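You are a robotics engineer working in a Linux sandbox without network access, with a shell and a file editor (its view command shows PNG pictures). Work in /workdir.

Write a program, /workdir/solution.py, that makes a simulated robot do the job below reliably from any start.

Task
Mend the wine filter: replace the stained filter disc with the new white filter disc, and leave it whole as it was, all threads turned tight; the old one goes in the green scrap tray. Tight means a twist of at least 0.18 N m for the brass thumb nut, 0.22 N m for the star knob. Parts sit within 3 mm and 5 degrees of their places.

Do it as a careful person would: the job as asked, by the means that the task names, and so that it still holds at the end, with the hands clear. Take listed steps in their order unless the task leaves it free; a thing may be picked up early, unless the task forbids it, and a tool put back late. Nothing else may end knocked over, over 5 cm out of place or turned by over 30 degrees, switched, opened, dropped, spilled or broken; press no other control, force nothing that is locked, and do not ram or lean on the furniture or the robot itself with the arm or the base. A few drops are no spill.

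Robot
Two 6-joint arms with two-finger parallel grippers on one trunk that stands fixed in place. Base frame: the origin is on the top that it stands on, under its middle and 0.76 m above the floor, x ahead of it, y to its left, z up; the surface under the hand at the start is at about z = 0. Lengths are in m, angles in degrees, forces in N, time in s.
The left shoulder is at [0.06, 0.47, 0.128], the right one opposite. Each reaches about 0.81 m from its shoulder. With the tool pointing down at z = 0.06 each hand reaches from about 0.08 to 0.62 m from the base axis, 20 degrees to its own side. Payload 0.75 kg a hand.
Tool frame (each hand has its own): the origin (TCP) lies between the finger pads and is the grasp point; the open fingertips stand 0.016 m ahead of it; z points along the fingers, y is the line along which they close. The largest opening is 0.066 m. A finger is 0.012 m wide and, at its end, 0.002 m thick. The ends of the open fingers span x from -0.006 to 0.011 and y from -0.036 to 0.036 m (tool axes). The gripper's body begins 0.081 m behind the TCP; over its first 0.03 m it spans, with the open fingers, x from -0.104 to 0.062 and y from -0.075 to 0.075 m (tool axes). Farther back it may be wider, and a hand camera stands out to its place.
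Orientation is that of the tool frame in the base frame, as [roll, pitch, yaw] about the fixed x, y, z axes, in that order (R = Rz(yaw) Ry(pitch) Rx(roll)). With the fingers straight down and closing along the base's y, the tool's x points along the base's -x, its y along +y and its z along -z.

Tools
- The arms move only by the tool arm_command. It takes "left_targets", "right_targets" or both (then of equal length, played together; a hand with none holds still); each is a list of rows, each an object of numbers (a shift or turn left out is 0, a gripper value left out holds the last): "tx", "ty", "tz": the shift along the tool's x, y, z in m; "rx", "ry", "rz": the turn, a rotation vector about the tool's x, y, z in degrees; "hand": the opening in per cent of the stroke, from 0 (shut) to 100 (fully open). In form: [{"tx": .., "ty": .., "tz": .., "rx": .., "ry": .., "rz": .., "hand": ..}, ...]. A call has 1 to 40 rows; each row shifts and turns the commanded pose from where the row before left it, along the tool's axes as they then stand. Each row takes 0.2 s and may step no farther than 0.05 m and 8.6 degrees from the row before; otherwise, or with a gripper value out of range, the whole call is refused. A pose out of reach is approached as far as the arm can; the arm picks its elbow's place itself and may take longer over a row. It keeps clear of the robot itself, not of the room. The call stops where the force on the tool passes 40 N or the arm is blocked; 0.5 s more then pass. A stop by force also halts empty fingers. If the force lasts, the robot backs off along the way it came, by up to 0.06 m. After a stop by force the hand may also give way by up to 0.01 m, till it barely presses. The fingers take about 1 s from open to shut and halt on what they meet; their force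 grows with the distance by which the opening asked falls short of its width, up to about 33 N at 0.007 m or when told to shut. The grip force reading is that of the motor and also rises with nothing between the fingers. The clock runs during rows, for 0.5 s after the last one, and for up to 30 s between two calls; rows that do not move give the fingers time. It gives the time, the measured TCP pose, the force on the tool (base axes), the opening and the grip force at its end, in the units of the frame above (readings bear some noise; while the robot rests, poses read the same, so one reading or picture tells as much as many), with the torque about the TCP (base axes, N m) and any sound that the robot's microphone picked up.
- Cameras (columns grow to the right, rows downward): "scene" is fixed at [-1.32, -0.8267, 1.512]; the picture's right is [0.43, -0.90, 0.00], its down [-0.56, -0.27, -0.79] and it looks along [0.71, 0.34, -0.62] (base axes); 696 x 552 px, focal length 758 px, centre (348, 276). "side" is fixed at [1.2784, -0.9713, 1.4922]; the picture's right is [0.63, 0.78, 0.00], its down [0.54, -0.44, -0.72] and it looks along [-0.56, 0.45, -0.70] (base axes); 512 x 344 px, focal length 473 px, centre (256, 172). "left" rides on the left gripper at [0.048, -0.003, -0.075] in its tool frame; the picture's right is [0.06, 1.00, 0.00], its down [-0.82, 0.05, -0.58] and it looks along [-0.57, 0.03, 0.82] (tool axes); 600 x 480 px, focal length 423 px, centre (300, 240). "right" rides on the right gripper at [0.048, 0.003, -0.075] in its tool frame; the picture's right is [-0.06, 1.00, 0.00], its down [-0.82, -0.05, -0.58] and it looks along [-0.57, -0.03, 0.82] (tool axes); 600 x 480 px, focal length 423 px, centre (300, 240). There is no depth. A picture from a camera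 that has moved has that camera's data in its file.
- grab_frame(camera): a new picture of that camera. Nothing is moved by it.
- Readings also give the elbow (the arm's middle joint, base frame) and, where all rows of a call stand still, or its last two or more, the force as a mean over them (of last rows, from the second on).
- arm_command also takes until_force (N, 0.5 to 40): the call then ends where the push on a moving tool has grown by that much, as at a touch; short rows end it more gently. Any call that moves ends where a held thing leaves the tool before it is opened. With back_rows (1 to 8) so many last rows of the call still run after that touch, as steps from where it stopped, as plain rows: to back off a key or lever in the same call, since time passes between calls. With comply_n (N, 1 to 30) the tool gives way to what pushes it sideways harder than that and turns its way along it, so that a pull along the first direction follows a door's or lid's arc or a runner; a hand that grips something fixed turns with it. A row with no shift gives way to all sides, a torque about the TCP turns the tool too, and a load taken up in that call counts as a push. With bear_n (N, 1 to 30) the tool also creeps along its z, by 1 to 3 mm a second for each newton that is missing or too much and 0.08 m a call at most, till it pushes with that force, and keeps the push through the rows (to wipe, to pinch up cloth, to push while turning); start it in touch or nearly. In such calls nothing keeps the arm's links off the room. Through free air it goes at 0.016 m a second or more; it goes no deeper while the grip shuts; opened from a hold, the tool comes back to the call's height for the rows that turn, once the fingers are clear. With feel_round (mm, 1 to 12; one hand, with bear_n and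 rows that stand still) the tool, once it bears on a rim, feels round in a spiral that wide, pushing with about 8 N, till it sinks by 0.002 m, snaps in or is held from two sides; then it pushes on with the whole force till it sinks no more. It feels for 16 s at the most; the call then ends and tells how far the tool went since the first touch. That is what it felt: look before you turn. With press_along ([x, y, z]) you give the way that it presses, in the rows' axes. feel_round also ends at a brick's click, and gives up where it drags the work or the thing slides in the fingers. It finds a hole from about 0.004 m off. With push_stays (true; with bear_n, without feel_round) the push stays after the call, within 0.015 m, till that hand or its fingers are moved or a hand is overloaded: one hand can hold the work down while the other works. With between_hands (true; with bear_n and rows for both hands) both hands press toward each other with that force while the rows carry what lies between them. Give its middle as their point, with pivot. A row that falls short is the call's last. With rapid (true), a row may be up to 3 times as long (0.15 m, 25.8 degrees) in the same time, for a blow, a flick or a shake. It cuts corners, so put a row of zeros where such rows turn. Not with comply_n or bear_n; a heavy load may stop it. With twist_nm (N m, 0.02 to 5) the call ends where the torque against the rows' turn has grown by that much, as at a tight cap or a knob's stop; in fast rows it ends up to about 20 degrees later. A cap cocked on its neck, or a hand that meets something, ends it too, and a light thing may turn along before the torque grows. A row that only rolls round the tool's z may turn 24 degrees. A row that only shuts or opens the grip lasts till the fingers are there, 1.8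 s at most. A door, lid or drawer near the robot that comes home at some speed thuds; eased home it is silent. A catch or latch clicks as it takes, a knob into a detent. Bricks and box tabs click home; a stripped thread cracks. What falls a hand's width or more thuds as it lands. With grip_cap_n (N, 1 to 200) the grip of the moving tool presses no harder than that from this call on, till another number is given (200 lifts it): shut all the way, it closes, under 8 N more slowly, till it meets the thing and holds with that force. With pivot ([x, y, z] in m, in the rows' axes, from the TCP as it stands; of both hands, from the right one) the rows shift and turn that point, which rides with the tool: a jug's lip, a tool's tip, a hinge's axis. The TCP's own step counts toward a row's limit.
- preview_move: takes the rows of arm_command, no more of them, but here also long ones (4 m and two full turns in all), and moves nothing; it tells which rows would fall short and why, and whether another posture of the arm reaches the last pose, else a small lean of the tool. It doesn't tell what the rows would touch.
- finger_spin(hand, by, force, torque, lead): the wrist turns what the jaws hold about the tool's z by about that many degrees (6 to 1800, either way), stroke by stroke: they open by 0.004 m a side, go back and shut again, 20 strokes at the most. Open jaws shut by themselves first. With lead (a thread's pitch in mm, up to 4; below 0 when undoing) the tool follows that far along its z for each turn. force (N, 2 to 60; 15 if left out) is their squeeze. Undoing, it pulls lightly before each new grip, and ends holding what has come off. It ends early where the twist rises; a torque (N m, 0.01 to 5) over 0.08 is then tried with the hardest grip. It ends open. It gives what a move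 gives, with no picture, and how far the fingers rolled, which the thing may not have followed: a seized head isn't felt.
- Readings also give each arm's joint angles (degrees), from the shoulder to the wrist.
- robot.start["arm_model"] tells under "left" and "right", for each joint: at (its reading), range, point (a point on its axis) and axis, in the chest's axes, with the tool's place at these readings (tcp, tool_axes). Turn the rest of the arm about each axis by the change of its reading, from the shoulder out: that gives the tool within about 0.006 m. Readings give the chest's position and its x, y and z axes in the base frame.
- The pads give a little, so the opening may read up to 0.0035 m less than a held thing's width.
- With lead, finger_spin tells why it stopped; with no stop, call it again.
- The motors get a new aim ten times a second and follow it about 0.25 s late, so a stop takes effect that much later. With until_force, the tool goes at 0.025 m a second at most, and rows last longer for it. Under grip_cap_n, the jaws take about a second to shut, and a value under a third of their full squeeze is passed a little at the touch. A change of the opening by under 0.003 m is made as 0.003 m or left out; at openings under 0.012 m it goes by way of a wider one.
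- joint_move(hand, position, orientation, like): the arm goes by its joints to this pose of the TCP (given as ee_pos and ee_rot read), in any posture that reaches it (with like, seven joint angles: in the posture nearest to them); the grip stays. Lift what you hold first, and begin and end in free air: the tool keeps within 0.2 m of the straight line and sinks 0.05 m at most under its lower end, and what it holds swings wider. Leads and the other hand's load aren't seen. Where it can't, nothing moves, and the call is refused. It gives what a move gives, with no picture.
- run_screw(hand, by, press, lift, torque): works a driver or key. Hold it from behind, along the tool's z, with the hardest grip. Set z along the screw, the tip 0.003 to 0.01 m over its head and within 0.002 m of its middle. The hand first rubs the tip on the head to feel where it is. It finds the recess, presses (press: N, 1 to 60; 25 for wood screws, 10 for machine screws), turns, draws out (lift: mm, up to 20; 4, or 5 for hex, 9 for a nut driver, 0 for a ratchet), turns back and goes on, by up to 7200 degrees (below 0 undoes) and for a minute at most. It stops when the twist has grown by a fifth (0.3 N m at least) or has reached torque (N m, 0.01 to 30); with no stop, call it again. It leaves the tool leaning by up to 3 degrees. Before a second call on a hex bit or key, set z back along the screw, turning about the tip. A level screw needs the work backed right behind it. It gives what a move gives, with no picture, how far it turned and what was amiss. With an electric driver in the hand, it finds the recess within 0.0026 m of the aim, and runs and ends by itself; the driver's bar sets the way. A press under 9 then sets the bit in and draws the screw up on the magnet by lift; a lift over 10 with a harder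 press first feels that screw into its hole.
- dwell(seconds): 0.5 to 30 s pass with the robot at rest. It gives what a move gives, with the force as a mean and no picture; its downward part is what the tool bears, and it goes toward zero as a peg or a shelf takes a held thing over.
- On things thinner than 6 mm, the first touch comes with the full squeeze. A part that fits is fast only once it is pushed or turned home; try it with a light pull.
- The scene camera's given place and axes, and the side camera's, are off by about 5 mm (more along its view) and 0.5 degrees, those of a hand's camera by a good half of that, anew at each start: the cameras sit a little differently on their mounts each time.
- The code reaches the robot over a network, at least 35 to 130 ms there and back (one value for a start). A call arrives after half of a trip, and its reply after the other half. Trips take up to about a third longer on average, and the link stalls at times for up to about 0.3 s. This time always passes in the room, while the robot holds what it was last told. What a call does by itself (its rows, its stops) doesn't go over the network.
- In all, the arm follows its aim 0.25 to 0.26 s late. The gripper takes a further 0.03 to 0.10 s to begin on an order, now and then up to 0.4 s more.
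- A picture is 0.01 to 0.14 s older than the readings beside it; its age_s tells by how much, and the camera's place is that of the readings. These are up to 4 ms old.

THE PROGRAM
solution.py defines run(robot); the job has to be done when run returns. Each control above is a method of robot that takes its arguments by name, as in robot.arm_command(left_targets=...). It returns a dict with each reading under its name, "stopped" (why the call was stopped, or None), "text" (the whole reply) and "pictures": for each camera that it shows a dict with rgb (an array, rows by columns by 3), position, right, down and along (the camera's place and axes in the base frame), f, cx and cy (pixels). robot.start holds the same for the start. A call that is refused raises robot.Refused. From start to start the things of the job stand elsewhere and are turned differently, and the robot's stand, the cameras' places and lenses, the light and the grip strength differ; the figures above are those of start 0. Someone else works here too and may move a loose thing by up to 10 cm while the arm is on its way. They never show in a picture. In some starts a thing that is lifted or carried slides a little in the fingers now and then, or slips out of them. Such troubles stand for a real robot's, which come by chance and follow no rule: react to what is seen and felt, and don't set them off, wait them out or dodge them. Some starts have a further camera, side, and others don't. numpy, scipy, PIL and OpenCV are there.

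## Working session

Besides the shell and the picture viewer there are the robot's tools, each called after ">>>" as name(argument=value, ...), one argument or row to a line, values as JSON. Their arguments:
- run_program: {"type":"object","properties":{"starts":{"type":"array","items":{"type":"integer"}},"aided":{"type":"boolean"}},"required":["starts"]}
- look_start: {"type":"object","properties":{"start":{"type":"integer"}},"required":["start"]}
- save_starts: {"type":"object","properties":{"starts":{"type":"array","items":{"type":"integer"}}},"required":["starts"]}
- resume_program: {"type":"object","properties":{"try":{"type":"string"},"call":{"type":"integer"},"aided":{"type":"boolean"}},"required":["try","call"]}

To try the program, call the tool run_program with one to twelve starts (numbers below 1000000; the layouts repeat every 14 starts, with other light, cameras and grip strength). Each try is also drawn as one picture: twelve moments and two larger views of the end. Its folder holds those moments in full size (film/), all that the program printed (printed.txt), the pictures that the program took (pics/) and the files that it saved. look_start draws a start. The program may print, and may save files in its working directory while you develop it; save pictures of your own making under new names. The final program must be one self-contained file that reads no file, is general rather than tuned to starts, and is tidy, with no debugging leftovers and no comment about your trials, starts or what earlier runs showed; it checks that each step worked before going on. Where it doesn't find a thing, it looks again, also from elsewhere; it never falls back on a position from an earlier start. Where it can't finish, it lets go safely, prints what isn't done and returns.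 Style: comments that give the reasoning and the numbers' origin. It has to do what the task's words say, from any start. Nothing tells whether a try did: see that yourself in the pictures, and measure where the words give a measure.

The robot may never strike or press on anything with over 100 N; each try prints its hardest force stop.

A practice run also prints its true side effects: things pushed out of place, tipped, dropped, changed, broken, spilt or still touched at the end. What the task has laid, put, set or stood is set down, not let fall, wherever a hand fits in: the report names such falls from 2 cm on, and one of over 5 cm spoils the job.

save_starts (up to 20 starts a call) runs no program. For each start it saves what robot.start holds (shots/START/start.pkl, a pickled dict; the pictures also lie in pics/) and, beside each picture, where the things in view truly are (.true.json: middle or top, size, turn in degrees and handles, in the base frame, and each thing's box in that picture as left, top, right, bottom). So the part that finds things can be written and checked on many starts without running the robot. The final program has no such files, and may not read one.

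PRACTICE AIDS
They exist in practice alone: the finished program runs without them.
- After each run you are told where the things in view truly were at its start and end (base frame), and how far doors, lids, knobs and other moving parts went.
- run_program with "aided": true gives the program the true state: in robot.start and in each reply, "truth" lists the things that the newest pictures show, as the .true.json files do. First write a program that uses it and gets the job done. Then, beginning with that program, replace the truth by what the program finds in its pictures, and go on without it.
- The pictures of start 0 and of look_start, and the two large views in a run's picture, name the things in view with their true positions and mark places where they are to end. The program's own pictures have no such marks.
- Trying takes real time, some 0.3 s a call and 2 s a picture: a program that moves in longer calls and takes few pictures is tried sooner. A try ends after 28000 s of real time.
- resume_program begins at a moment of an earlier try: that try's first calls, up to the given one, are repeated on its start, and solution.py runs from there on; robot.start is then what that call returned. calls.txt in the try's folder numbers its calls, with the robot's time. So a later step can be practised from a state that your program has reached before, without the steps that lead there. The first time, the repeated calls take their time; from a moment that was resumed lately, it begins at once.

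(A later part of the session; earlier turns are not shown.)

>>> run_program(
  starts=[42,43,44,45,46,47,48,49,50,52,53,54],
  aided=true,
)

```text
start 42: the program ran to its end; ended at 684 s after 445 calls; force stops 0; side effects: spilled 35 ml or g; water carafe was pushed out of place; water carafe was dropped, not set down; something was spilt; picture: runs/042_start42/film.png
truly, at the start (base frame, m): white filter disc middle [0.145, 0.043, 0.048], turned -90.0 degrees; white filter disc middle [0.17, 0.258, 0.028], turned -90.0 degrees; filter dome middle [0.145, 0.043, 0.078], turned -90.0 degrees; star knob middle [0.145, 0.043, 0.14], turned -90.0 degrees; stained filter disc middle [0.145, 0.043, 0.076], turned -90.0 degrees; green scrap tray top [0.22, -0.211, 0.004], turned -92.0 degrees; wine filter leaflet middle [0.45, -0.38, 0.133], turned -88.0 degrees; disc board middle [0.17, 0.258, 0.015], turned -90.0 degrees; glass middle [0.465, 0.227, 0.045], turned -171.0 degrees; water carafe middle [0.51, 0.328, 0.105], turned 180.0 degrees; wine filter base middle [0.145, 0.043, 0.067], turned -90.0 degrees; scrap tray middle [0.22, -0.211, 0.014], turned -92.0 degrees; orange middle [0.42, 0.513, 0.038], turned -177.0 degrees; fruit bowl middle [0.455, 0.503, 0.036], turned -180.0 degrees; apple middle [0.492, 0.504, 0.037], turned -179.0 degrees
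truly, at the end (base frame, m): white filter disc middle [0.143, 0.045, 0.048], turned -92.0 degrees; white filter disc middle [0.17, 0.258, 0.028], turned -90.0 degrees; filter dome middle [0.142, 0.044, 0.078], turned -95.0 degrees; star knob middle [0.018, 0.189, 0.014], turned 11.0 degrees; stained filter disc middle [0.143, 0.045, 0.076], turned -92.0 degrees; green scrap tray top [0.22, -0.211, 0.004], turned -92.0 degrees; wine filter leaflet middle [0.45, -0.38, 0.133], turned -88.0 degrees; orange middle [0.419, 0.513, 0.038], turned -177.0 degrees; fruit bowl middle [0.455, 0.503, 0.036], turned 180.0 degrees; apple middle [0.492, 0.505, 0.037], turned -179.0 degrees; disc board middle [0.17, 0.258, 0.015], turned -90.0 degrees; scrap tray middle [0.22, -0.211, 0.014], turned -92.0 degrees; glass middle [0.465, 0.227, 0.045], turned -171.0 degrees
Trying again: the dome slipped from the fingers
Trying again: a pose is out of the left arm's reach
Stopped: the dome lies where the hand can't take it. Not done: take off the dome; take off the thumb nut; lay the stained disc in the tray; put on the new disc; tighten the thumb nut; put on the dome; tighten the star knob; take the hands away.

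start 43: the program ran to its end; ended at 1606 s after 1193 calls; force stops 0; side effects: filter disc old was dropped, not set down; picture: runs/042_start43/film.png
truly, at the start (base frame, m): white filter disc middle [0.245, -0.007, 0.048], turned -90.0 degrees; white filter disc middle [0.27, 0.208, 0.028], turned -90.0 degrees; filter dome middle [0.245, -0.007, 0.078], turned -90.0 degrees; brass thumb nut middle [0.245, -0.007, 0.097], turned -90.0 degrees; star knob middle [0.245, -0.007, 0.14], turned -90.0 degrees; stained filter disc middle [0.245, -0.007, 0.076], turned -90.0 degrees; green scrap tray top [0.314, -0.229, 0.004], turned -102.0 degrees; wine filter base middle [0.245, -0.007, 0.067], turned -90.0 degrees; scrap tray middle [0.314, -0.229, 0.014], turned -102.0 degrees; disc board middle [0.27, 0.208, 0.015], turned -90.0 degrees; glass middle [0.603, 0.15, 0.045], turned -170.0 degrees; water carafe middle [0.61, 0.278, 0.105], turned 180.0 degrees
truly, at the end (base frame, m): white filter disc middle [0.246, -0.006, 0.048], turned -89.0 degrees; white filter disc middle [0.245, -0.006, 0.076], turned -113.0 degrees; filter dome middle [0.246, -0.006, 0.078], turned -89.0 degrees; brass thumb nut middle [0.246, -0.006, 0.097], turned -8.0 degrees; star knob middle [0.246, -0.006, 0.139], turned 24.0 degrees; stained filter disc middle [0.321, -0.223, 0.018], turned -125.0 degrees; green scrap tray top [0.314, -0.229, 0.004], turned -102.0 degrees; wine filter leaflet middle [0.54, -0.415, 0.133], turned -89.0 degrees; orange middle [0.52, 0.463, 0.038], turned -178.0 degrees; scrap tray middle [0.314, -0.229, 0.014], turned -102.0 degrees; disc board middle [0.267, 0.206, 0.015], turned -90.0 degrees; fruit bowl middle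 [0.555, 0.453, 0.036], turned 180.0 degrees; apple middle [0.592, 0.454, 0.037], turned -179.0 degrees; water carafe middle [0.61, 0.278, 0.105], turned 180.0 degrees
Trying again: the dome was dropped
Trying again: the dome wasn't gripped
Trying again: the stained disc was dropped
Trying again: the new disc was dropped
Trying again: the thumb nut was dropped
Trying again: the dome slipped from the fingers
The filter is mended.

start 44: the program ran to its end; ended at 251 s after 183 calls; force stops 6, the hardest at 40 N; side effects: filter knob is still touched; picture: runs/042_start44/film.png
truly, at the start (base frame, m): white filter disc middle [0.245, -0.007, 0.048], turned -90.0 degrees; white filter disc middle [0.27, 0.208, 0.028], turned -90.0 degrees; filter dome middle [0.245, -0.007, 0.078], turned -90.0 degrees; brass thumb nut middle [0.245, -0.007, 0.097], turned -90.0 degrees; star knob middle [0.245, -0.007, 0.14], turned -90.0 degrees; stained filter disc middle [0.245, -0.007, 0.076], turned -90.0 degrees; green scrap tray top [0.302, -0.224, 0.004], turned -81.0 degrees; disc board middle [0.27, 0.208, 0.015], turned -90.0 degrees; wine filter base middle [0.245, -0.007, 0.067], turned -90.0 degrees; scrap tray middle [0.302, -0.224, 0.014], turned -81.0 degrees; glass middle [0.598, 0.129, 0.045], turned 169.0 degrees; water carafe middle [0.61, 0.278, 0.105], turned 180.0 degrees
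truly, at the end (base frame, m): white filter disc middle [0.241, -0.002, 0.048], turned -90.0 degrees; white filter disc middle [0.27, 0.208, 0.028], turned -90.0 degrees; filter dome middle [0.241, -0.002, 0.078], turned -90.0 degrees; brass thumb nut middle [0.241, -0.002, 0.097], turned -90.0 degrees; star knob middle [0.241, -0.002, 0.147], turned 3.0 degrees; stained filter disc middle [0.241, -0.002, 0.076], turned -90.0 degrees; green scrap tray top [0.302, -0.224, 0.004], turned -81.0 degrees; wine filter base middle [0.241, -0.002, 0.067], turned -90.0 degrees; disc board middle [0.27, 0.208, 0.015], turned -90.0 degrees; scrap tray middle [0.302, -0.224, 0.014], turned -81.0 degrees; wine filter leaflet middle [0.549, -0.402, 0.133], turned -94.0 degrees; glass middle [0.598, 0.129, 0.045], turned 169.0 degrees
Trying again: the star knob was dropped
Trying again: the left hand met something
Trying again: the left hand met something
Trying again: the left hand met something
Trying again: the left hand met something
Trying again: the left hand met something
Stopped: the star knob couldn't be brought to its place. Not done: take off the star knob; take off the dome; take off the thumb nut; lay the stained disc in the tray; put on the new disc; tighten the thumb nut; put on the dome; tighten the star knob; take the hands away.
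The left hand isn't clear: the left hand met something.

start 45: the program ran to its end; ended at 1536 s after 1129 calls; force stops 0; side effects: none; picture: runs/042_start45/film.png
truly, at the start (base frame, m): white filter disc middle [0.245, -0.007, 0.048], turned -90.0 degrees; white filter disc middle [0.27, 0.208, 0.028], turned -90.0 degrees; filter dome middle [0.245, -0.007, 0.078], turned -90.0 degrees; brass thumb nut middle [0.245, -0.007, 0.097], turned -90.0 degrees; star knob middle [0.245, -0.007, 0.14], turned -90.0 degrees; stained filter disc middle [0.245, -0.007, 0.076], turned -90.0 degrees; green scrap tray top [0.269, -0.274, 0.004], turned -92.0 degrees; wine filter base middle [0.245, -0.007, 0.067], turned -90.0 degrees; disc board middle [0.27, 0.208, 0.015], turned -90.0 degrees; scrap tray middle [0.269, -0.274, 0.014], turned -92.0 degrees; wine filter leaflet middle [0.553, -0.396, 0.133], turned -90.0 degrees; glass middle [0.585, 0.134, 0.045], turned -176.0 degrees; water carafe middle [0.61, 0.278, 0.105], turned 180.0 degrees
truly, at the end (base frame, m): white filter disc middle [0.245, -0.008, 0.048], turned -89.0 degrees; white filter disc middle [0.245, -0.008, 0.076], turned -117.0 degrees; filter dome middle [0.246, -0.007, 0.078], turned -105.0 degrees; brass thumb nut middle [0.245, -0.007, 0.097], turned 25.0 degrees; star knob middle [0.245, -0.007, 0.139], turned -79.0 degrees; stained filter disc middle [0.271, -0.268, 0.018], turned -114.0 degrees; green scrap tray top [0.27, -0.274, 0.004], turned -92.0 degrees; scrap tray middle [0.27, -0.274, 0.014], turned -92.0 degrees; wine filter leaflet middle [0.553, -0.396, 0.133], turned -90.0 degrees; orange middle [0.52, 0.463, 0.038], turned -178.0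 degrees; disc board middle [0.269, 0.209, 0.015], turned -90.0 degrees; fruit bowl middle [0.555, 0.453, 0.036], turned 180.0 degrees; apple middle [0.592, 0.454, 0.037], turned -179.0 degrees; water carafe middle [0.61, 0.278, 0.105], turned 180.0 degrees
Trying again: the dome was dropped
Trying again: the stained disc was dropped
Trying again: the new disc was dropped
Trying again: the dome was dropped
Trying again: the star knob was dropped
The filter is mended.

start 46: the program ran to its end; ended at 1645 s after 1179 calls; force stops 0; side effects: none; picture: runs/042_start46/film.png
truly, at the start (base frame, m): white filter disc middle [0.245, -0.007, 0.048], turned -90.0 degrees; white filter disc middle [0.27, 0.208, 0.028], turned -90.0 degrees; filter dome middle [0.245, -0.007, 0.078], turned -90.0 degrees; brass thumb nut middle [0.245, -0.007, 0.097], turned -90.0 degrees; star knob middle [0.245, -0.007, 0.14], turned -90.0 degrees; stained filter disc middle [0.245, -0.007, 0.076], turned -90.0 degrees; green scrap tray top [0.313, -0.248, 0.004], turned -80.0 degrees; wine filter base middle [0.245, -0.007, 0.067], turned -90.0 degrees; disc board middle [0.27, 0.208, 0.015], turned -90.0 degrees; scrap tray middle [0.313, -0.248, 0.014], turned -80.0 degrees; glass middle [0.597, 0.131, 0.045], turned 156.0 degrees; water carafe middle [0.61, 0.278, 0.105], turned 180.0 degrees
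truly, at the end (base frame, m): white filter disc middle [0.245, -0.007, 0.048], turned -90.0 degrees; white filter disc middle [0.245, -0.006, 0.076], turned -26.0 degrees; filter dome middle [0.245, -0.007, 0.078], turned -26.0 degrees; brass thumb nut middle [0.245, -0.007, 0.097], turned 26.0 degrees; star knob middle [0.245, -0.007, 0.139], turned 72.0 degrees; stained filter disc middle [0.319, -0.244, 0.018], turned -121.0 degrees; green scrap tray top [0.313, -0.248, 0.004], turned -80.0 degrees; wine filter leaflet middle [0.552, -0.424, 0.133], turned -90.0 degrees; scrap tray middle [0.313, -0.248, 0.014], turned -80.0 degrees; orange middle [0.52, 0.463, 0.038], turned -177.0 degrees; disc board middle [0.268, 0.209, 0.015], turned -90.0 degrees; fruit bowl middle [0.555, 0.453, 0.036], turned -180.0 degrees; apple middle [0.592, 0.454, 0.037], turned -179.0 degrees; water carafe middle [0.61, 0.278, 0.105], turned 180.0 degrees
Trying again: the dome was dropped
Trying again: the stained disc was dropped
Trying again: the new disc was dropped
Trying again: the dome was dropped
Trying again: the star knob was dropped
The filter is mended.

start 47: the program ran to its end; ended at 1459 s after 1045 calls; force stops 0; side effects: none; picture: runs/042_start47/film.png
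truly, at the start (base frame, m): white filter disc middle [0.245, -0.007, 0.048], turned -90.0 degrees; white filter disc middle [0.27, 0.208, 0.028], turned -90.0 degrees; filter dome middle [0.245, -0.007, 0.078], turned -90.0 degrees; brass thumb nut middle [0.245, -0.007, 0.097], turned -90.0 degrees; star knob middle [0.245, -0.007, 0.14], turned -90.0 degrees; stained filter disc middle [0.245, -0.007, 0.076], turned -90.0 degrees; green scrap tray top [0.296, -0.219, 0.004], turned -93.0 degrees; disc board middle [0.27, 0.208, 0.015], turned -90.0 degrees; wine filter base middle [0.245, -0.007, 0.067], turned -90.0 degrees; scrap tray middle [0.296, -0.219, 0.014], turned -93.0 degrees; glass middle [0.591, 0.125, 0.045], turned -175.0 degrees; water carafe middle [0.61, 0.278, 0.105], turned 180.0 degrees
truly, at the end (base frame, m): white filter disc middle [0.247, -0.005, 0.048], turned -86.0 degrees; white filter disc middle [0.246, -0.004, 0.076], turned -119.0 degrees; filter dome middle [0.246, -0.004, 0.078], turned -90.0 degrees; brass thumb nut middle [0.246, -0.004, 0.097], turned 150.0 degrees; star knob middle [0.246, -0.004, 0.139], turned 21.0 degrees; stained filter disc middle [0.302, -0.212, 0.018], turned -112.0 degrees; green scrap tray top [0.296, -0.219, 0.004], turned -93.0 degrees; wine filter leaflet middle [0.538, -0.439, 0.133], turned -89.0 degrees; scrap tray middle [0.296, -0.219, 0.014], turned -93.0 degrees; orange middle [0.519, 0.461, 0.038], turned -174.0 degrees; disc board middle [0.27, 0.209, 0.015], turned -90.0 degrees; fruit bowl middle [0.555, 0.453, 0.036], turned -179.0 degrees; apple middle [0.592, 0.455, 0.037], turned -179.0 degrees; water carafe middle [0.61, 0.278, 0.105], turned 180.0 degrees
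Trying again: the thumb nut was dropped
Trying again: the new disc was dropped
Trying again: the thumb nut is upside down
Trying again: the dome was dropped
The filter is mended.

start 48: the program ran to its end; ended at 1495 s after 1081 calls; force stops 0; side effects: filter disc old was dropped, not set down; filter nut was dropped, not set down; filter dome was dropped, not set down; filter disc was dropped, not set down; picture: runs/042_start48/film.png
truly, at the start (base frame, m): white filter disc middle [0.145, 0.043, 0.048], turned -90.0 degrees; white filter disc middle [0.17, 0.258, 0.028], turned -90.0 degrees; filter dome middle [0.145, 0.043, 0.078], turned -90.0 degrees; star knob middle [0.145, 0.043, 0.14], turned -90.0 degrees; stained filter disc middle [0.145, 0.043, 0.076], turned -90.0 degrees; green scrap tray top [0.224, -0.19, 0.004], turned -76.0 degrees; wine filter leaflet middle [0.454, -0.378, 0.133], turned -88.0 degrees; disc board middle [0.17, 0.258, 0.015], turned -90.0 degrees; water carafe middle [0.51, 0.328, 0.105], turned 180.0 degrees; glass middle [0.492, 0.22, 0.045], turned -159.0 degrees; wine filter base middle [0.145, 0.043, 0.067], turned -90.0 degrees; orange middle [0.42, 0.513, 0.038], turned -177.0 degrees; scrap tray middle [0.224, -0.19, 0.014], turned -76.0 degrees; fruit bowl middle [0.455, 0.503, 0.036], turned -180.0 degrees; apple middle [0.492, 0.504, 0.037], turned -179.0 degrees
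truly, at the end (base frame, m): white filter disc middle [0.146, 0.042, 0.048], turned -90.0 degrees; white filter disc middle [0.145, 0.043, 0.076], turned -144.0 degrees; filter dome middle [0.513, 0.109, 0.063], turned -80.0 degrees; brass thumb nut middle [0.145, 0.043, 0.097], turned 12.0 degrees; star knob middle [0.018, 0.192, 0.014], turned 13.0 degrees; stained filter disc middle [0.222, -0.183, 0.018], turned -118.0 degrees; green scrap tray top [0.224, -0.189, 0.004], turned -76.0 degrees; wine filter leaflet middle [0.454, -0.378, 0.133], turned -88.0 degrees; orange middle [0.42, 0.513, 0.038], turned -177.0 degrees; fruit bowl middle [0.455, 0.503, 0.036], turned -180.0 degrees; water carafe middle [0.51, 0.328, 0.105], turned 180.0 degrees; apple middle [0.492, 0.504, 0.037], turned -179.0 degrees; disc board middle [0.17, 0.258, 0.015], turned -90.0 degrees; scrap tray middle [0.224, -0.189, 0.014], turned -76.0 degrees; glass middle [0.492, 0.22, 0.045], turned -159.0 degrees
Trying again: the dome was dropped
Trying again: the thumb nut was dropped
Trying again: the stained disc was dropped
Trying again: the stained disc wasn't gripped
Trying again: the stained disc wasn't gripped
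Trying again: the new disc was dropped
Trying again: the thumb nut was dropped
Trying again: the dome was dropped
Stopped: the dome lies where the hand can't take it. Not done: put on the dome; tighten the star knob; take the hands away.

start 49: the program ran to its end; ended at 1410 s after 1035 calls; force stops 0; side effects: filter disc old was dropped, not set down; picture: runs/042_start49/film.png
truly, at the start (base frame, m): white filter disc middle [0.245, -0.007, 0.048], turned -90.0 degrees; white filter disc middle [0.27, 0.208, 0.028], turned -90.0 degrees; filter dome middle [0.245, -0.007, 0.078], turned -90.0 degrees; brass thumb nut middle [0.245, -0.007, 0.097], turned -90.0 degrees; star knob middle [0.245, -0.007, 0.14], turned -90.0 degrees; stained filter disc middle [0.245, -0.007, 0.076], turned -90.0 degrees; green scrap tray top [0.302, -0.233, 0.004], turned -84.0 degrees; wine filter base middle [0.245, -0.007, 0.067], turned -90.0 degrees; disc board middle [0.27, 0.208, 0.015], turned -90.0 degrees; scrap tray middle [0.302, -0.233, 0.014], turned -84.0 degrees; glass middle [0.584, 0.127, 0.045], turned -154.0 degrees; water carafe middle [0.61, 0.278, 0.105], turned 180.0 degrees
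truly, at the end (base frame, m): white filter disc middle [0.245, -0.007, 0.048], turned -91.0 degrees; white filter disc middle [0.245, -0.006, 0.076], turned -110.0 degrees; filter dome middle [0.244, -0.007, 0.078], turned -87.0 degrees; star knob middle [0.245, -0.007, 0.139], turned -11.0 degrees; stained filter disc middle [0.305, -0.228, 0.018], turned -105.0 degrees; green scrap tray top [0.302, -0.233, 0.004], turned -84.0 degrees; wine filter leaflet middle [0.55, -0.404, 0.133], turned -91.0 degrees; scrap tray middle [0.302, -0.233, 0.014], turned -84.0 degrees; orange middle [0.52, 0.463, 0.038], turned -178.0 degrees; disc board middle [0.269, 0.21, 0.015], turned -90.0 degrees; fruit bowl middle [0.555, 0.453, 0.036], turned 180.0 degrees; apple middle [0.592, 0.454, 0.037], turned -179.0 degrees; water carafe middle [0.61, 0.278, 0.105], turned 180.0 degrees
Trying again: the star knob was dropped
Trying again: the dome was dropped
Trying again: the thumb nut was dropped
Trying again: the stained disc was dropped
Trying again: the new disc was dropped
Trying again: the star knob wasn't gripped
The filter is mended.

start 50: the program ran to its end; ended at 418 s after 310 calls; force stops 0; side effects: filter dome is still touched; picture: runs/042_start50/film.png
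truly, at the start (base frame, m): white filter disc middle [0.245, -0.007, 0.048], turned -90.0 degrees; white filter disc middle [0.27, 0.208, 0.028], turned -90.0 degrees; filter dome middle [0.245, -0.007, 0.078], turned -90.0 degrees; brass thumb nut middle [0.245, -0.007, 0.097], turned -90.0 degrees; star knob middle [0.245, -0.007, 0.14], turned -90.0 degrees; stained filter disc middle [0.245, -0.007, 0.076], turned -90.0 degrees; green scrap tray top [0.304, -0.253, 0.004], turned -75.0 degrees; disc board middle [0.27, 0.208, 0.015], turned -90.0 degrees; wine filter base middle [0.245, -0.007, 0.067], turned -90.0 degrees; scrap tray middle [0.304, -0.253, 0.014], turned -75.0 degrees; glass middle [0.601, 0.155, 0.045], turned -169.0 degrees; water carafe middle [0.61, 0.278, 0.105], turned 180.0 degrees
truly, at the end (base frame, m): white filter disc middle [0.246, -0.006, 0.048], turned -89.0 degrees; white filter disc middle [0.27, 0.208, 0.028], turned -90.0 degrees; filter dome middle [0.069, 0.06, 0.063], turned -37.0 degrees; brass thumb nut middle [0.246, -0.006, 0.097], turned -89.0 degrees; star knob middle [0.427, 0.172, 0.014], turned 69.0 degrees; stained filter disc middle [0.246, -0.006, 0.076], turned -89.0 degrees; green scrap tray top [0.304, -0.253, 0.004], turned -75.0 degrees; wine filter leaflet middle [0.559, -0.429, 0.133], turned -91.0 degrees; scrap tray middle [0.304, -0.253, 0.014], turned -75.0 degrees; wine filter base middle [0.246, -0.006, 0.067], turned -89.0 degrees
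Trying again: the dome was dropped
Trying again: a pose is out of the left arm's reach
Trying again: a pose is out of the left arm's reach
Trying again: a pose is out of the left arm's reach
Trying again: a pose is out of the left arm's reach
Trying again: a pose is out of the left arm's reach
Stopped: the dome couldn't be brought to its place. Not done: take off the dome; take off the thumb nut; lay the stained disc in the tray; put on the new disc; tighten the thumb nut; put on the dome; tighten the star knob; take the hands away.

start 52: the program ran to its end; ended at 476 s after 288 calls; force stops 0; side effects: none; picture: runs/042_start52/film.png
truly, at the start (base frame, m): white filter disc middle [0.245, 0.043, 0.048], turned -90.0 degrees; white filter disc middle [0.27, 0.258, 0.028], turned -90.0 degrees; filter dome middle [0.245, 0.043, 0.078], turned -90.0 degrees; brass thumb nut middle [0.245, 0.043, 0.097], turned -90.0 degrees; star knob middle [0.245, 0.043, 0.14], turned -90.0 degrees; stained filter disc middle [0.245, 0.043, 0.076], turned -90.0 degrees; green scrap tray top [0.29, -0.198, 0.004], turned -85.0 degrees; wine filter base middle [0.245, 0.043, 0.067], turned -90.0 degrees; disc board middle [0.27, 0.258, 0.015], turned -90.0 degrees; scrap tray middle [0.29, -0.198, 0.014], turned -85.0 degrees; glass middle [0.572, 0.172, 0.045], turned -166.0 degrees
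truly, at the end (base frame, m): white filter disc middle [0.247, 0.046, 0.048], turned -87.0 degrees; white filter disc middle [0.27, 0.258, 0.028], turned -90.0 degrees; filter dome middle [0.247, 0.046, 0.078], turned -87.0 degrees; brass thumb nut middle [0.247, 0.046, 0.097], turned -87.0 degrees; star knob middle [0.624, 0.226, 0.017], turned -125.0 degrees; stained filter disc middle [0.247, 0.046, 0.076], turned -87.0 degrees; green scrap tray top [0.29, -0.198, 0.004], turned -85.0 degrees; wine filter leaflet middle [0.545, -0.399, 0.133], turned -88.0 degrees; disc board middle [0.27, 0.258, 0.015], turned -90.0 degrees; orange middle [0.52, 0.512, 0.038], turned -176.0 degrees; scrap tray middle [0.29, -0.198, 0.014], turned -85.0 degrees; fruit bowl middle [0.555, 0.503, 0.036], turned -180.0 degrees; water carafe middle [0.615, 0.316, 0.105], turned -164.0 degrees; apple middle [0.592, 0.504, 0.037], turned -179.0 degrees
Trying again: the star knob was dropped
Stopped: the star knob can't be found. Not done: take off the star knob; take off the dome; take off the thumb nut; lay the stained disc in the tray; put on the new disc; tighten the thumb nut; put on the dome; tighten the star knob; take the hands away.

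start 53: the program ran to its end; ended at 1197 s after 865 calls; force stops 0; side effects: filter dome is still touched; filter disc old was dropped, not set down; filter disc was dropped, not set down; filter nut was dropped, not set down; filter dome was dropped, not set down; picture: runs/042_start53/film.png
truly, at the start (base frame, m): white filter disc middle [0.245, -0.007, 0.048], turned -90.0 degrees; white filter disc middle [0.27, 0.208, 0.028], turned -90.0 degrees; filter dome middle [0.245, -0.007, 0.078], turned -90.0 degrees; brass thumb nut middle [0.245, -0.007, 0.097], turned -90.0 degrees; star knob middle [0.245, -0.007, 0.14], turned -90.0 degrees; stained filter disc middle [0.245, -0.007, 0.076], turned -90.0 degrees; green scrap tray top [0.3, -0.233, 0.004], turned -103.0 degrees; wine filter base middle [0.245, -0.007, 0.067], turned -90.0 degrees; disc board middle [0.27, 0.208, 0.015], turned -90.0 degrees; scrap tray middle [0.3, -0.233, 0.014], turned -103.0 degrees; glass middle [0.586, 0.148, 0.045], turned -140.0 degrees; water carafe middle [0.61, 0.278, 0.105], turned 180.0 degrees; wine filter leaflet middle [0.535, -0.398, 0.133], turned -90.0 degrees
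truly, at the end (base frame, m): white filter disc middle [0.245, -0.007, 0.048], turned -91.0 degrees; white filter disc middle [0.245, -0.007, 0.076], turned -117.0 degrees; filter dome middle [0.051, 0.099, 0.051], turned 0.0 degrees; brass thumb nut middle [0.245, -0.007, 0.097], turned 28.0 degrees; star knob middle [0.429, 0.173, 0.014], turned 61.0 degrees; stained filter disc middle [0.307, -0.229, 0.018], turned -119.0 degrees; green scrap tray top [0.301, -0.233, 0.004], turned -103.0 degrees; wine filter leaflet middle [0.535, -0.398, 0.133], turned -90.0 degrees; orange middle [0.52, 0.465, 0.038], turned -177.0 degrees; scrap tray middle [0.301, -0.233, 0.014], turned -103.0 degrees; disc board middle [0.269, 0.216, 0.015], turned -88.0 degrees; fruit bowl middle [0.555, 0.455, 0.036], turned -180.0 degrees; apple middle [0.592, 0.456, 0.037], turned -179.0 degrees; water carafe middle [0.61, 0.278, 0.105], turned 180.0 degrees
Trying again: the star knob was dropped
Trying again: the star knob wasn't gripped
Trying again: the thumb nut was dropped
Trying again: the stained disc was dropped
Trying again: the new disc was dropped
Trying again: the dome was dropped
Trying again: a pose is out of the left arm's reach
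Stopped: the dome lies where the hand can't take it. Not done: put on the dome; tighten the star knob; take the hands away.

start 54: the program ran to its end; ended at 1186 s after 891 calls; force stops 0; side effects: none; picture: runs/042_start54/film.png
truly, at the start (base frame, m): white filter disc middle [0.195, -0.007, 0.048], turned -90.0 degrees; white filter disc middle [0.22, 0.208, 0.028], turned -90.0 degrees; filter dome middle [0.195, -0.007, 0.078], turned -90.0 degrees; brass thumb nut middle [0.195, -0.007, 0.097], turned -90.0 degrees; star knob middle [0.195, -0.007, 0.14], turned -90.0 degrees; stained filter disc middle [0.195, -0.007, 0.076], turned -90.0 degrees; green scrap tray top [0.25, -0.226, 0.004], turned -83.0 degrees; scrap tray middle [0.25, -0.226, 0.014], turned -83.0 degrees; wine filter base middle [0.195, -0.007, 0.067], turned -90.0 degrees; disc board middle [0.22, 0.208, 0.015], turned -90.0 degrees; glass middle [0.564, 0.172, 0.045], turned -177.0 degrees; water carafe middle [0.56, 0.278, 0.105], turned 180.0 degrees; wine filter leaflet middle [0.503, -0.405, 0.133], turned -89.0 degrees
truly, at the end (base frame, m): white filter disc middle [0.195, -0.007, 0.048], turned -90.0 degrees; white filter disc middle [0.195, -0.006, 0.076], turned -121.0 degrees; filter dome middle [0.194, -0.007, 0.078], turned -89.0 degrees; brass thumb nut middle [0.195, -0.007, 0.097], turned 23.0 degrees; star knob middle [0.195, -0.007, 0.139], turned 26.0 degrees; stained filter disc middle [0.25, -0.224, 0.018], turned -112.0 degrees; green scrap tray top [0.25, -0.226, 0.004], turned -83.0 degrees; wine filter leaflet middle [0.503, -0.405, 0.133], turned -89.0 degrees; orange middle [0.47, 0.463, 0.038], turned -178.0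 degrees; scrap tray middle [0.25, -0.226, 0.014], turned -83.0 degrees; fruit bowl middle [0.505, 0.453, 0.036], turned 180.0 degrees; disc board middle [0.219, 0.208, 0.015], turned -90.0 degrees; apple middle [0.542, 0.454, 0.037], turned -179.0 degrees; water carafe middle [0.56, 0.278, 0.105], turned 180.0 degrees
Trying again: the star knob was dropped
Trying again: the new disc was dropped
Trying again: the thumb nut was dropped
The filter is mended.
```

```bash
cd /workdir; grep -E "CHAOS|EVENT|AGAIN|FAILED|STAND|UNSET|grip plan" runs/042*/dbg.txt | grep -v -E "twist|was dropped" | sed -E 's/runs.042_start//; s/.dbg.txt//; s/; the commanded pose.*//; s/ +/ /g' | cut -c1-130 | awk -F: '{if($1!=p){printf "\n== %s\n",$1;p=$1}; sub(/^[0-9]+:/,""); printf "%s | ",$0}' | fold -w 4000
```

```text
== 42
173 240 EVENT ['stopped in row 2 (left hand): the held thing left the tool | 173 240 AGAIN the dome slipped from the fingers | 209 298 EVENT ["left hand out of reach, approached as far as the arm can: row 2 (row 2: the arm would meet the robot's body; sh | 210 299 EVENT ["left hand out of reach, approached as far as the arm can: row 4 (row 4: the arm would meet the robot's body; sh | 212 301 EVENT ["left hand out of reach, approached as far as the arm can: row 2 (row 2: the arm would meet the robot's body; sh | 213 302 EVENT ["left hand out of reach, approached as far as the arm can: row 2 (row 2: the arm would meet the robot's body; sh | 215 303 EVENT ["left hand out of reach, approached as far as the arm can: row 1 (row 1: the arm would meet the robot's body; sh | 215 303 AGAIN a pose is out of the left arm's reach | 220 307 EVENT ["left hand out of reach, approached as far as the arm can: row 1 (row 1: the arm would meet the robot's body; sh | 221 308 EVENT ["left hand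 out of reach, approached as far as the arm can: row 1 (row 1: the arm would meet the robot's body; sh | 223 312 EVENT ["left hand out of reach, approached as far as the arm can: row 2 (row 2: the arm would meet the robot's body; sh | 224 314 EVENT ["left hand out of reach, approached as far as the arm can: row 4 (row 4: the arm would meet the robot's body; sh | 226 314 EVENT ["left hand out of reach, approached as far as the arm can: row 1 (row 1: the arm would meet the robot's body; sh | 227 315 EVENT ["left hand out of reach, approached as far as the arm can: row 1 (row 1: the arm would meet the robot's body; sh | 229 316 EVENT ["left hand out of reach, approached as far as the arm can: row 2 (row 2: the arm would meet the robot's body; sh | 238 334 EVENT ["left hand out of reach, approached as far as the arm can: row 2 (row 2: the arm would meet the robot's body; sh | 253 365 EVENT ["left hand out of reach, approached as far as the arm can: row 3 (row 3: the arm would meet the robot's body; sh | 255 367 EVENT ["left hand out of reach, approached as far as the arm can: row 3 (row 3: the arm would meet the robot's body; sh | 256 368 EVENT ["left hand out of reach, approached as far as the arm can: row 1 (row 1: the arm would meet the robot's body; sh | 259 370 EVENT ["left hand out of reach, approached as far as the arm can: row 1 (row 1: the arm would meet the robot's body; sh | 380 575 EVENT ['heard: thud'] | 432 666 STAND UP dome [720. 492.4 41.5] 132 | 432 666 FAILED the dome lies where the hand can't take it | 
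== 43
189 252 CHAOS dome put_down 4 17 [212.2 34. 256.3] | 226 309 STAND UP dome [ -7.4 -28.8 131.7] 78 | 226 309 grip plan [ -7.3 -32.5 143.6] 9 -22 cost 22.64 | 228 313 EVENT ["left hand out of reach, approached as far as the arm can: row 3 (row 3: the arm would meet the robot's body; sh | 229 314 EVENT ["left hand out of reach, approached as far as the arm can: row 1 (row 1: the arm would meet the robot's body; sh | 230 314 EVENT ["left hand out of reach, approached as far as the arm can: row 1 (row 1: the arm would meet the robot's body; sh | 232 315 EVENT ["left hand out of reach, approached as far as the arm can: row 1 (row 1: the arm would meet the robot's body; sh | 233 316 EVENT ["left hand out of reach, approached as far as the arm can: row 1 (row 1: the arm would meet the robot's body; sh | 233 316 AGAIN the dome wasn't gripped | 234 317 EVENT ["left hand out of reach, approached as far as the arm can: row 1 (row 1: the arm would meet the robot's body; sh | 237 319 EVENT ["left hand out of reach, approached as far as the arm can: row 1 (row 1: the arm would meet the robot's body; sh | 303 428 STAND UP dome [229.6 12.3 140.6] 20 | 303 428 grip plan [227.7 14.4 144.2] -159 11 cost 0.59 | 505 700 EVENT ['heard: thud'] | 505 700 CHAOS stained disc put_down 12 15 [ 322.1 -227.3 99.8] | 519 720 STAND UP stained disc [ 324.9 -226.6 29.9] 1 | 519 720 grip plan [ 327. -224.4 30.9] 2 0 cost 0.05 | 577 792 CHAOS new disc thread_on 3 16 [279.3 206.5 186.2] | 591 811 STAND UP new disc [273.6 203.4 41.6] 0 | 591 811 grip plan [275.5 201.1 42.6] 1 0 cost 0.03 | 701 942 CHAOS thumb nut thread_on 18 20 [250.4 -11.5 177.5] | 716 964 STAND UP thumb nut [310.5 86. 16.1] 2 | 716 964 grip plan [310.3 82.7 18.6] -36 0 cost 0.41 | 933 1259 EVENT ['stopped in row 4 (left hand): the held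 thing left the tool | 933 1259 AGAIN the dome slipped from the fingers | 947 1279 STAND UP dome [121.5 166.7 95.4] 0 | 947 1279 grip plan [122.1 163.7 99.4] 0 0 cost 0.14 | 
== 44
137 196 CHAOS star knob put_down 2 16 [289.1 38. 171.2] | 152 218 STAND UP star knob [247.9 -5.5 160.5] 2 | 152 218 grip plan [246.2 -8.3 154.5] -53 0 cost 0.04 | 166 235 EVENT ['stops so far: 1, the hardest at 40 N', 'stopped in row 3 (left hand): the force on the tool passed its limit at | 167 236 EVENT ['stops so far: 1, the hardest at 40 N'] | 167 236 AGAIN the left hand met something | 168 238 EVENT ['stops so far: 2, the hardest at 40 N', 'stopped in row 3 (left hand): the force on the tool passed its limit at | 169 238 EVENT ['stops so far: 2, the hardest at 40 N'] | 169 238 AGAIN the left hand met something | 170 240 EVENT ['stops so far: 3, the hardest at 40 N', 'stopped in row 3 (left hand): the force on the tool passed its limit at | 171 240 EVENT ['stops so far: 3, the hardest at 40 N'] | 171 240 AGAIN the left hand met something | 172 242 EVENT ['stops so far: 4, the hardest at 40 N', 'stopped in row 3 (left hand): the force on the tool passed its limit at | 173 243 EVENT ['stops so far: 4, the hardest at 40 N'] | 173 243 AGAIN the left hand met something | 174 244 EVENT ['stops so far: 5, the hardest at 40 N', 'stopped in row 3 (left hand): the force on the tool passed its limit at | 175 245 EVENT ['stops so far: 5, the hardest at 40 N'] | 175 245 AGAIN the left hand met something | 175 245 FAILED the star knob couldn't be brought to its place | 176 246 EVENT ['stops so far: 6, the hardest at 40 N', 'stopped in row 3 (left hand): the force on the tool passed its limit at | 177 247 EVENT ['stops so far: 6, the hardest at 40 N'] | 178 248 EVENT ['stops so far: 6, the hardest at 40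 N'] | 179 248 EVENT ['stops so far: 6, the hardest at 40 N'] | 180 249 EVENT ['stops so far: 6, the hardest at 40 N'] | 181 250 EVENT ['stops so far: 6, the hardest at 40 N'] | 182 251 EVENT ['stops so far: 6, the hardest at 40 N'] | 
== 45
197 264 CHAOS dome put_down 8 17 [121.5 123.8 254.1] | 211 281 STAND UP dome [129.4 113.6 96.9] 0 | 211 281 grip plan [130. 110.7 100.9] 2 0 cost 0.14 | 416 555 CHAOS stained disc put_down 1 16 [242.6 -31.1 182.4] | 430 573 STAND UP stained disc [237.3 -2.5 88.8] 0 | 430 573 grip plan [238.5 0.3 89.8] -4 0 cost 0.04 | 489 651 CHAOS new disc thread_on 14 16 [242.4 -9.3 178.9] | 503 671 STAND UP new disc [318.9 82.6 42. ] 24 | 503 671 grip plan [317.3 80.8 44.1] -76 -22 cost 0.42 | 745 1001 CHAOS dome thread_on 2 17 [ 88.3 171.3 223.3] | 769 1040 STAND UP dome [ 94.5 122.8 96.8] 0 | 769 1040 grip plan [ 95.2 119.9 100.8] 7 0 cost 0.15 | 872 1158 EVENT ['heard: thud'] | 872 1158 CHAOS star knob thread_on 10 17 [299.7 50.8 168.9] | 887 1182 STAND UP star knob [378.9 21.8 1. ] 178 | 887 1182 grip plan [377.9 27. 19.2] -27 -45 cost 4.42 | 931 1249 STAND UP star knob [420.3 171.4 21.7] 88 | 931 1249 grip plan [419. 162.6 25.5] -58 -45 cost 1.45 | 
== 46
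181 252 CHAOS dome put_down 8 18 [144.3 106.7 260.2] | 248 369 STAND UP dome [-115.5 334. 96.8] 0 | 248 369 grip plan [-118. 332.4 100.8] -4 0 cost 0.14 | 446 641 CHAOS stained disc put_down 1 16 [253.7 -35.8 182.6] | 460 659 STAND UP stained disc [243.6 -7.3 89.9] 0 | 460 659 grip plan [244.6 -4.5 90.9] 1 0 cost 0.03 | 519 738 CHAOS new disc thread_on 14 16 [237. -9.1 179.2] | 536 764 STAND UP new disc [139.4 -78.7 42.5] 23 | 536 764 grip plan [136.9 -80.5 42.3] -64 22 cost 0.46 | 588 840 STAND UP new disc [288.9 368.4 29.1] 0 | 588 840 grip plan [291.6 366.9 30.1] -5 0 cost 0.04 | 843 1182 CHAOS dome thread_on 2 18 [ 85.1 176. 223.2] | 865 1221 STAND UP dome [ 82.1 254.3 97.1] 0 | 865 1221 grip plan [ 82. 251.3 101.1] -6 0 cost 0.15 | 952 1325 EVENT ['heard: thud'] | 952 1325 CHAOS star knob thread_on 10 17 [303.2 52.1 171.1] | 967 1349 STAND UP star knob [345.1 92.5 28.4] 1 | 967 1349 grip plan [348.2 91.9 26.4] 44 0 cost 0.13 | 
== 47
293 414 EVENT ['heard: thud'] | 293 414 CHAOS thumb nut put_down 10 19 [391.4 233.4 176.1] | 329 470 STAND UP thumb nut [363.3 223.1 15.7] 3 | 329 470 grip plan [366.2 224. 18.2] 50 0 cost 0.47 | 438 615 EVENT ['heard: thud'] | 438 615 CHAOS new disc thread_on 11 16 [250.4 20.1 180.5] | 452 635 STAND UP new disc [271.9 97.5 47.8] 32 | 452 635 grip plan [270.6 94.5 50.3] -51 -22 cost 0.55 | 565 774 AGAIN the thumb nut is upside down | 594 814 STAND UP thumb nut [414.9 285.3 0. ] 177 | 594 814 grip plan [417.1 289.1 20. ] -94 -34 cost 4.75 | 636 877 STAND UP thumb nut [417.8 295.6 16.4] 89 | 636 877 grip plan [417.6 303.1 20.5] 117 -45 cost 1.62 | 835 1165 EVENT ['heard: thud'] | 835 1165 CHAOS dome thread_on 5 17 [113.9 155.1 249.7] | 849 1184 STAND UP dome [ 94.1 174.8 97.7] 0 | 849 1184 grip plan [ 94.6 171.8 101.7] 3 0 cost 0.15 | 
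== 48
163 219 EVENT ['heard: thud'] | 163 219 CHAOS dome put_down 6 17 [219.8 59.5 251.3] | 209 288 STAND UP dome [166.8 54.3 142.4] 21 | 209 288 grip plan [165.7 53.9 147.2] -83 -22 cost 0.54 | 351 478 EVENT ['heard: thud'] | 351 478 CHAOS thumb nut put_down 11 16 [321.2 223.1 143.4] | 366 499 STAND UP thumb nut [321.7 220.3 16.7] 1 | 366 499 grip plan [323.7 217.9 19.2] -7 0 cost 0.35 | 436 588 EVENT ['heard: thud'] | 436 588 CHAOS stained disc put_down 12 15 [ 220.6 -179.8 103.3] | 450 608 STAND UP stained disc [ 220.5 -175.4 27.5] 0 | 450 608 grip plan [ 221.7 -172.7 28.5] 4 0 cost 0.04 | 465 626 AGAIN the stained disc wasn't gripped | 479 646 STAND UP stained disc [ 221.2 -175.2 27.7] 1 | 479 646 grip plan [ 219.7 -172.5 28.7] 56 0 cost 0.09 | 495 665 AGAIN the stained disc wasn't gripped | 510 687 STAND UP stained disc [ 221.5 -174.6 27.2] 1 | 510 687 grip plan [ 218.6 -173.7 28.2] 101 0 cost 0.13 | 576 765 EVENT ['heard: thud'] | 576 765 CHAOS new disc thread_on 6 16 [157.3 207.9 182.2] | 590 786 STAND UP new disc [165.2 257.4 43.4] 0 | 590 786 grip plan [166.9 254.9 44.4] 6 0 cost 0.04 | 681 894 EVENT ['heard: thud'] | 681 894 CHAOS thumb nut thread_on 9 17 [218.8 125.5 169.9] | 696 916 STAND UP thumb nut [272.3 148.5 16.8] 2 | 696 916 grip plan [273.2 147.7 19.7] 14 -11 cost 0.68 | 901 1191 CHAOS dome thread_on 9 16 [190.7 55. 256.5] | 1068 1479 STAND UP dome [473.1 101. 64.6] 90 | 1068 1479 FAILED the dome lies where the hand can't take it | 
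== 49
142 200 EVENT ['heard: thud'] | 142 200 CHAOS star knob put_down 5 16 [342.9 88.9 173.5] | 157 222 STAND UP star knob [438.4 199.1 28.3] 46 | 157 222 grip plan [428.9 198. 25.1] -137 0 cost 0.92 | 214 293 EVENT ['heard: thud'] | 214 293 CHAOS dome put_down 13 17 [ 89.3 173.1 198. ] | 249 353 STAND UP dome [ 23.4 126.8 95.2] 0 | 249 353 grip plan [ 25.9 128.4 99.2] 128 0 cost 0.25 | 384 540 EVENT ['heard: thud'] | 384 540 CHAOS thumb nut put_down 17 19 [409. 281.4 58.4] | 399 562 STAND UP thumb nut [402.1 283.7 15.2] 2 | 399 562 grip plan [405.3 283.8 17.7] 30 0 cost 0.38 | 475 659 EVENT ['heard: thud'] | 475 659 CHAOS stained disc put_down 8 15 [ 306.8 -230.4 184.8] | 489 678 STAND UP stained disc [ 297.9 -213.3 38.9] 15 | 489 678 grip plan [ 297.5 -210.2 40.6] 49 -11 cost 0.28 | 542 743 CHAOS new disc thread_on 1 16 [267.8 204.6 131.1] | 556 763 STAND UP new disc [266.4 204.3 41.6] 0 | 556 763 grip plan [268. 201.9 42.6] -4 0 cost 0.04 | 821 1112 AGAIN the star knob wasn't gripped | 839 1140 STAND UP star knob [411.2 248.9 28.2] 1 | 839 1140 grip plan [413.8 247.2 22.2] -3 0 cost 0.09 | 
== 50
182 252 EVENT ['heard: thud'] | 182 252 CHAOS dome put_down 12 18 [ 89.1 172.6 255.8] | 241 352 EVENT ["left hand out of reach, approached as far as the arm can: row 6 (row 6: the arm would meet the robot's body; sh | 244 355 EVENT ["left hand out of reach, approached as far as the arm can: row 4 (row 4: the arm would meet the robot's body; sh | 246 358 EVENT ["left hand out of reach, approached as far as the arm can: row 1 (row 1: the arm would meet the robot's body; sh | 247 358 EVENT ["left hand out of reach, approached as far as the arm can: row 1 (row 1: the arm would meet the robot's body; sh | 248 359 EVENT ["left hand out of reach, approached as far as the arm can: row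 1 (row 1: the arm would meet the robot's body; sh | 250 363 EVENT ["left hand out of reach, approached as far as the arm can: row 1 (row 1: the arm would meet the robot's body; sh | 251 364 EVENT ["left hand out of reach, approached as far as the arm can: row 1 (row 1: the arm would meet the robot's body; sh | 253 365 EVENT ["left hand out of reach, approached as far as the arm can: row 1 (row 1: the arm would meet the robot's body; sh | 253 365 AGAIN a pose is out of the left arm's reach | 254 365 EVENT ["left hand out of reach, approached as far as the arm can: row 1 (row 1: the arm would meet the robot's body; sh | 258 369 EVENT ["left hand out of reach, approached as far as the arm can: row 1 (row 1: the arm would meet the robot's body; sh | 259 370 EVENT ["left hand out of reach, approached as far as the arm can: row 1 (row 1: the arm would meet the robot's body; sh | 261 374 EVENT ["left hand out of reach, approached as far as the arm can: row 1 (row 1: the arm would meet the robot's body; sh | 262 375 EVENT ["left hand out of reach, approached as far as the arm can: row 1 (row 1: the arm would meet the robot's body; sh | 264 376 EVENT ["left hand out of reach, approached as far as the arm can: row 1 (row 1: the arm would meet the robot's body; sh | 264 376 AGAIN a pose is out of the left arm's reach | 265 376 EVENT ["left hand out of reach, approached as far as the arm can: row 1 (row 1: the arm would meet the robot's body; sh | 268 379 EVENT ["left hand out of reach, approached as far as the arm can: row 1 (row 1: the arm would meet the robot's body; sh | 269 380 EVENT ["left hand out of reach, approached as far as the arm can: row 1 (row 1: the arm would meet the robot's body; sh | 270 381 EVENT ["left hand out of reach, approached as far as the arm can: row 1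 (row 1: the arm would meet the robot's body; sh | 272 384 EVENT ["left hand out of reach, approached as far as the arm can: row 1 (row 1: the arm would meet the robot's body; sh | 273 385 EVENT ["left hand out of reach, approached as far as the arm can: row 1 (row 1: the arm would meet the robot's body; sh | 275 386 EVENT ["left hand out of reach, approached as far as the arm can: row 1 (row 1: the arm would meet the robot's body; sh | 275 386 AGAIN a pose is out of the left arm's reach | 276 387 EVENT ["left hand out of reach, approached as far as the arm can: row 1 (row 1: the arm would meet the robot's body; sh | 279 390 EVENT ["left hand out of reach, approached as far as the arm can: row 1 (row 1: the arm would meet the robot's body; sh | 280 390 EVENT ["left hand out of reach, approached as far as the arm can: row 1 (row 1: the arm would meet the robot's body; sh | 281 391 EVENT ["left hand out of reach, approached as far as the arm can: row 1 (row 1: the arm would meet the robot's body; sh | 283 395 EVENT ["left hand out of reach, approached as far as the arm can: row 1 (row 1: the arm would meet the robot's body; sh | 284 396 EVENT ["left hand out of reach, approached as far as the arm can: row 1 (row 1: the arm would meet the robot's body; sh | 286 397 EVENT ["left hand out of reach, approached as far as the arm can: row 1 (row 1: the arm would meet the robot's body; sh | 286 397 AGAIN a pose is out of the left arm's reach | 287 397 EVENT ["left hand out of reach, approached as fa
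r as the arm can: row 1 (row 1: the arm would meet the robot's body; sh | 290 400 EVENT ["left hand out of reach, approached as far as the arm can: row 1 (row 1: the arm would meet the robot's body; sh | 291 401 EVENT ["left hand out of reach, approached as far as the arm can: row 1 (row 1: the arm would meet the robot's body; sh | 292 402 EVENT ["left hand out of reach, approached as far as the arm can: row 1 (row 1: the arm would meet the robot's body; sh | 294 405 EVENT ["left hand out of reach, approached as far as the arm can: row 1 (row 1: the arm would meet the robot's body; sh | 295 406 EVENT ["left hand out of reach, approached as far as the arm can: row 1 (row 1: the arm would meet the robot's body; sh | 297 407 EVENT ["left hand out of reach, approached as far as the arm can: row 1 (row 1: the arm would meet the robot's body; sh | 297 407 AGAIN a pose is out of the left arm's reach | 297 407 FAILED the dome couldn't be brought to its place | 298 408 EVENT ["left hand out of reach, approached as far as the arm can: row 1 (row 1: the arm would meet the robot's body; sh | 301 410 EVENT ["left hand out of reach, approached as far as the arm can: row 1 (row 1: the arm would meet the robot's body; sh | 302 411 EVENT ["left hand out of reach, approached as far as the arm can: row 1 (row 1: the arm would meet the robot's body; sh | 303 412 EVENT ["left hand out of reach, approached as far as the arm can: row 1 (row 1: the arm would meet the robot's body; sh | 304 413 EVENT ["left hand out of reach, approached as far as the arm can: row 1 (row 1: the arm would meet the robot's body; sh | 
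== 52
141 203 CHAOS star knob put_down 5 13 [366.8 114.5 170. ] | 277 462 FAILED the star knob can't be found | 
== 53
151 214 EVENT ['heard: thud'] | 151 214 CHAOS star knob put_down 13 16 [426.7 174.2 91.1] | 166 237 STAND UP star knob [427.5 173.3 27.5] 1 | 166 237 grip plan [429.3 170.8 25.5] -20 0 cost 0.12 | 180 255 AGAIN the star knob wasn't gripped | 194 276 STAND UP star knob [510.3 227.7 27.3] 1 | 194 276 grip plan [506.3 227. 19.1] -140 34 cost 1.26 | 374 518 EVENT ['heard: thud'] | 374 518 CHAOS thumb nut put_down 8 19 [357.3 184.9 169.9] | 389 539 STAND UP thumb nut [334.2 143.6 28.6] 0 | 389 539 grip plan [336.1 141.3 24.1] -1 0 cost 0.14 | 468 644 EVENT ['heard: thud'] | 468 644 CHAOS stained disc put_down 12 15 [ 302.5 -231. 103. ] | 482 663 STAND UP stained disc [ 304.7 -230. 30.3] 1 | 482 663 grip plan [ 306.9 -228. 31.3] -3 0 cost 0.05 | 540 737 EVENT ['heard: thud'] | 540 737 CHAOS new disc thread_on 9 16 [250.9 74.5 182.7] | 554 757 STAND UP new disc [256.7 123.2 43.4] 6 | 554 757 grip plan [255.2 119.8 44.4] -53 0 cost 0.18 | 801 1097 EVENT ['heard: thud'] | 801 1097 CHAOS dome thread_on 10 18 [191.1 54.8 251.2] | 828 1145 EVENT ["left hand out of reach, approached as far as the arm can: row 12 (row 12: the arm would meet the robot's body; | 831 1148 EVENT ["left hand out of reach, approached as far as the arm can: row 1 (row 1: the arm would meet the robot's body; s | 833 1149 EVENT ["left hand out of reach, approached as far as the arm can: row 1 (row 1: the arm would meet the robot's body; s | 834 1150 EVENT ["left hand out of reach, approached as far as the arm can: row 1 (row 1: the arm would meet the robot's body; s | 835 1150 STAND UP dome [-32.4 23.7 47.6] 106 | 835 1150 grip plan [-36.6 27.3 56.3] -120 45 cost 5.18 | 836 1153 EVENT ["left hand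 out of reach, approached as far as the arm can: row 1 (row 1: the arm would meet the robot's body; s | 836 1153 AGAIN a pose is out of the left arm's reach | 837 1153 EVENT ["left hand out of reach, approached as far as the arm can: row 1 (row 1: the arm would meet the robot's body; s | 840 1156 EVENT ["left hand out of reach, approached as far as the arm can: row 1 (row 1: the arm would meet the robot's body; s | 842 1158 EVENT ["left hand out of reach, approached as far as the arm can: row 1 (row 1: the arm would meet the robot's body; s | 852 1180 STAND UP dome [51.9 83.8 9.8] 164 | 852 1180 FAILED the dome lies where the hand can't take it | 
== 54
139 192 CHAOS star knob put_down 1 15 [185.2 14. 176.4] | 154 214 STAND UP star knob [199.2 -6.6 162.3] 2 | 154 214 grip plan [199.8 -9.8 156.3] -7 0 cost -0.01 | 403 540 EVENT ['heard: thud'] | 403 540 CHAOS new disc thread_on 9 16 [207.7 75.5 180.7] | 417 557 STAND UP new disc [216.6 132.1 43.9] 3 | 417 557 grip plan [215.4 129. 44.9] -48 0 cost 0.12 | 513 672 EVENT ['heard: thud'] | 513 672 CHAOS thumb nut thread_on 5 20 [373.2 243.9 166.8] | 528 692 STAND UP thumb nut [382.8 269.9 14.8] 3 | 528 692 grip plan [384.6 272.8 17.3] 88 0 cost 0.69 | 
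```

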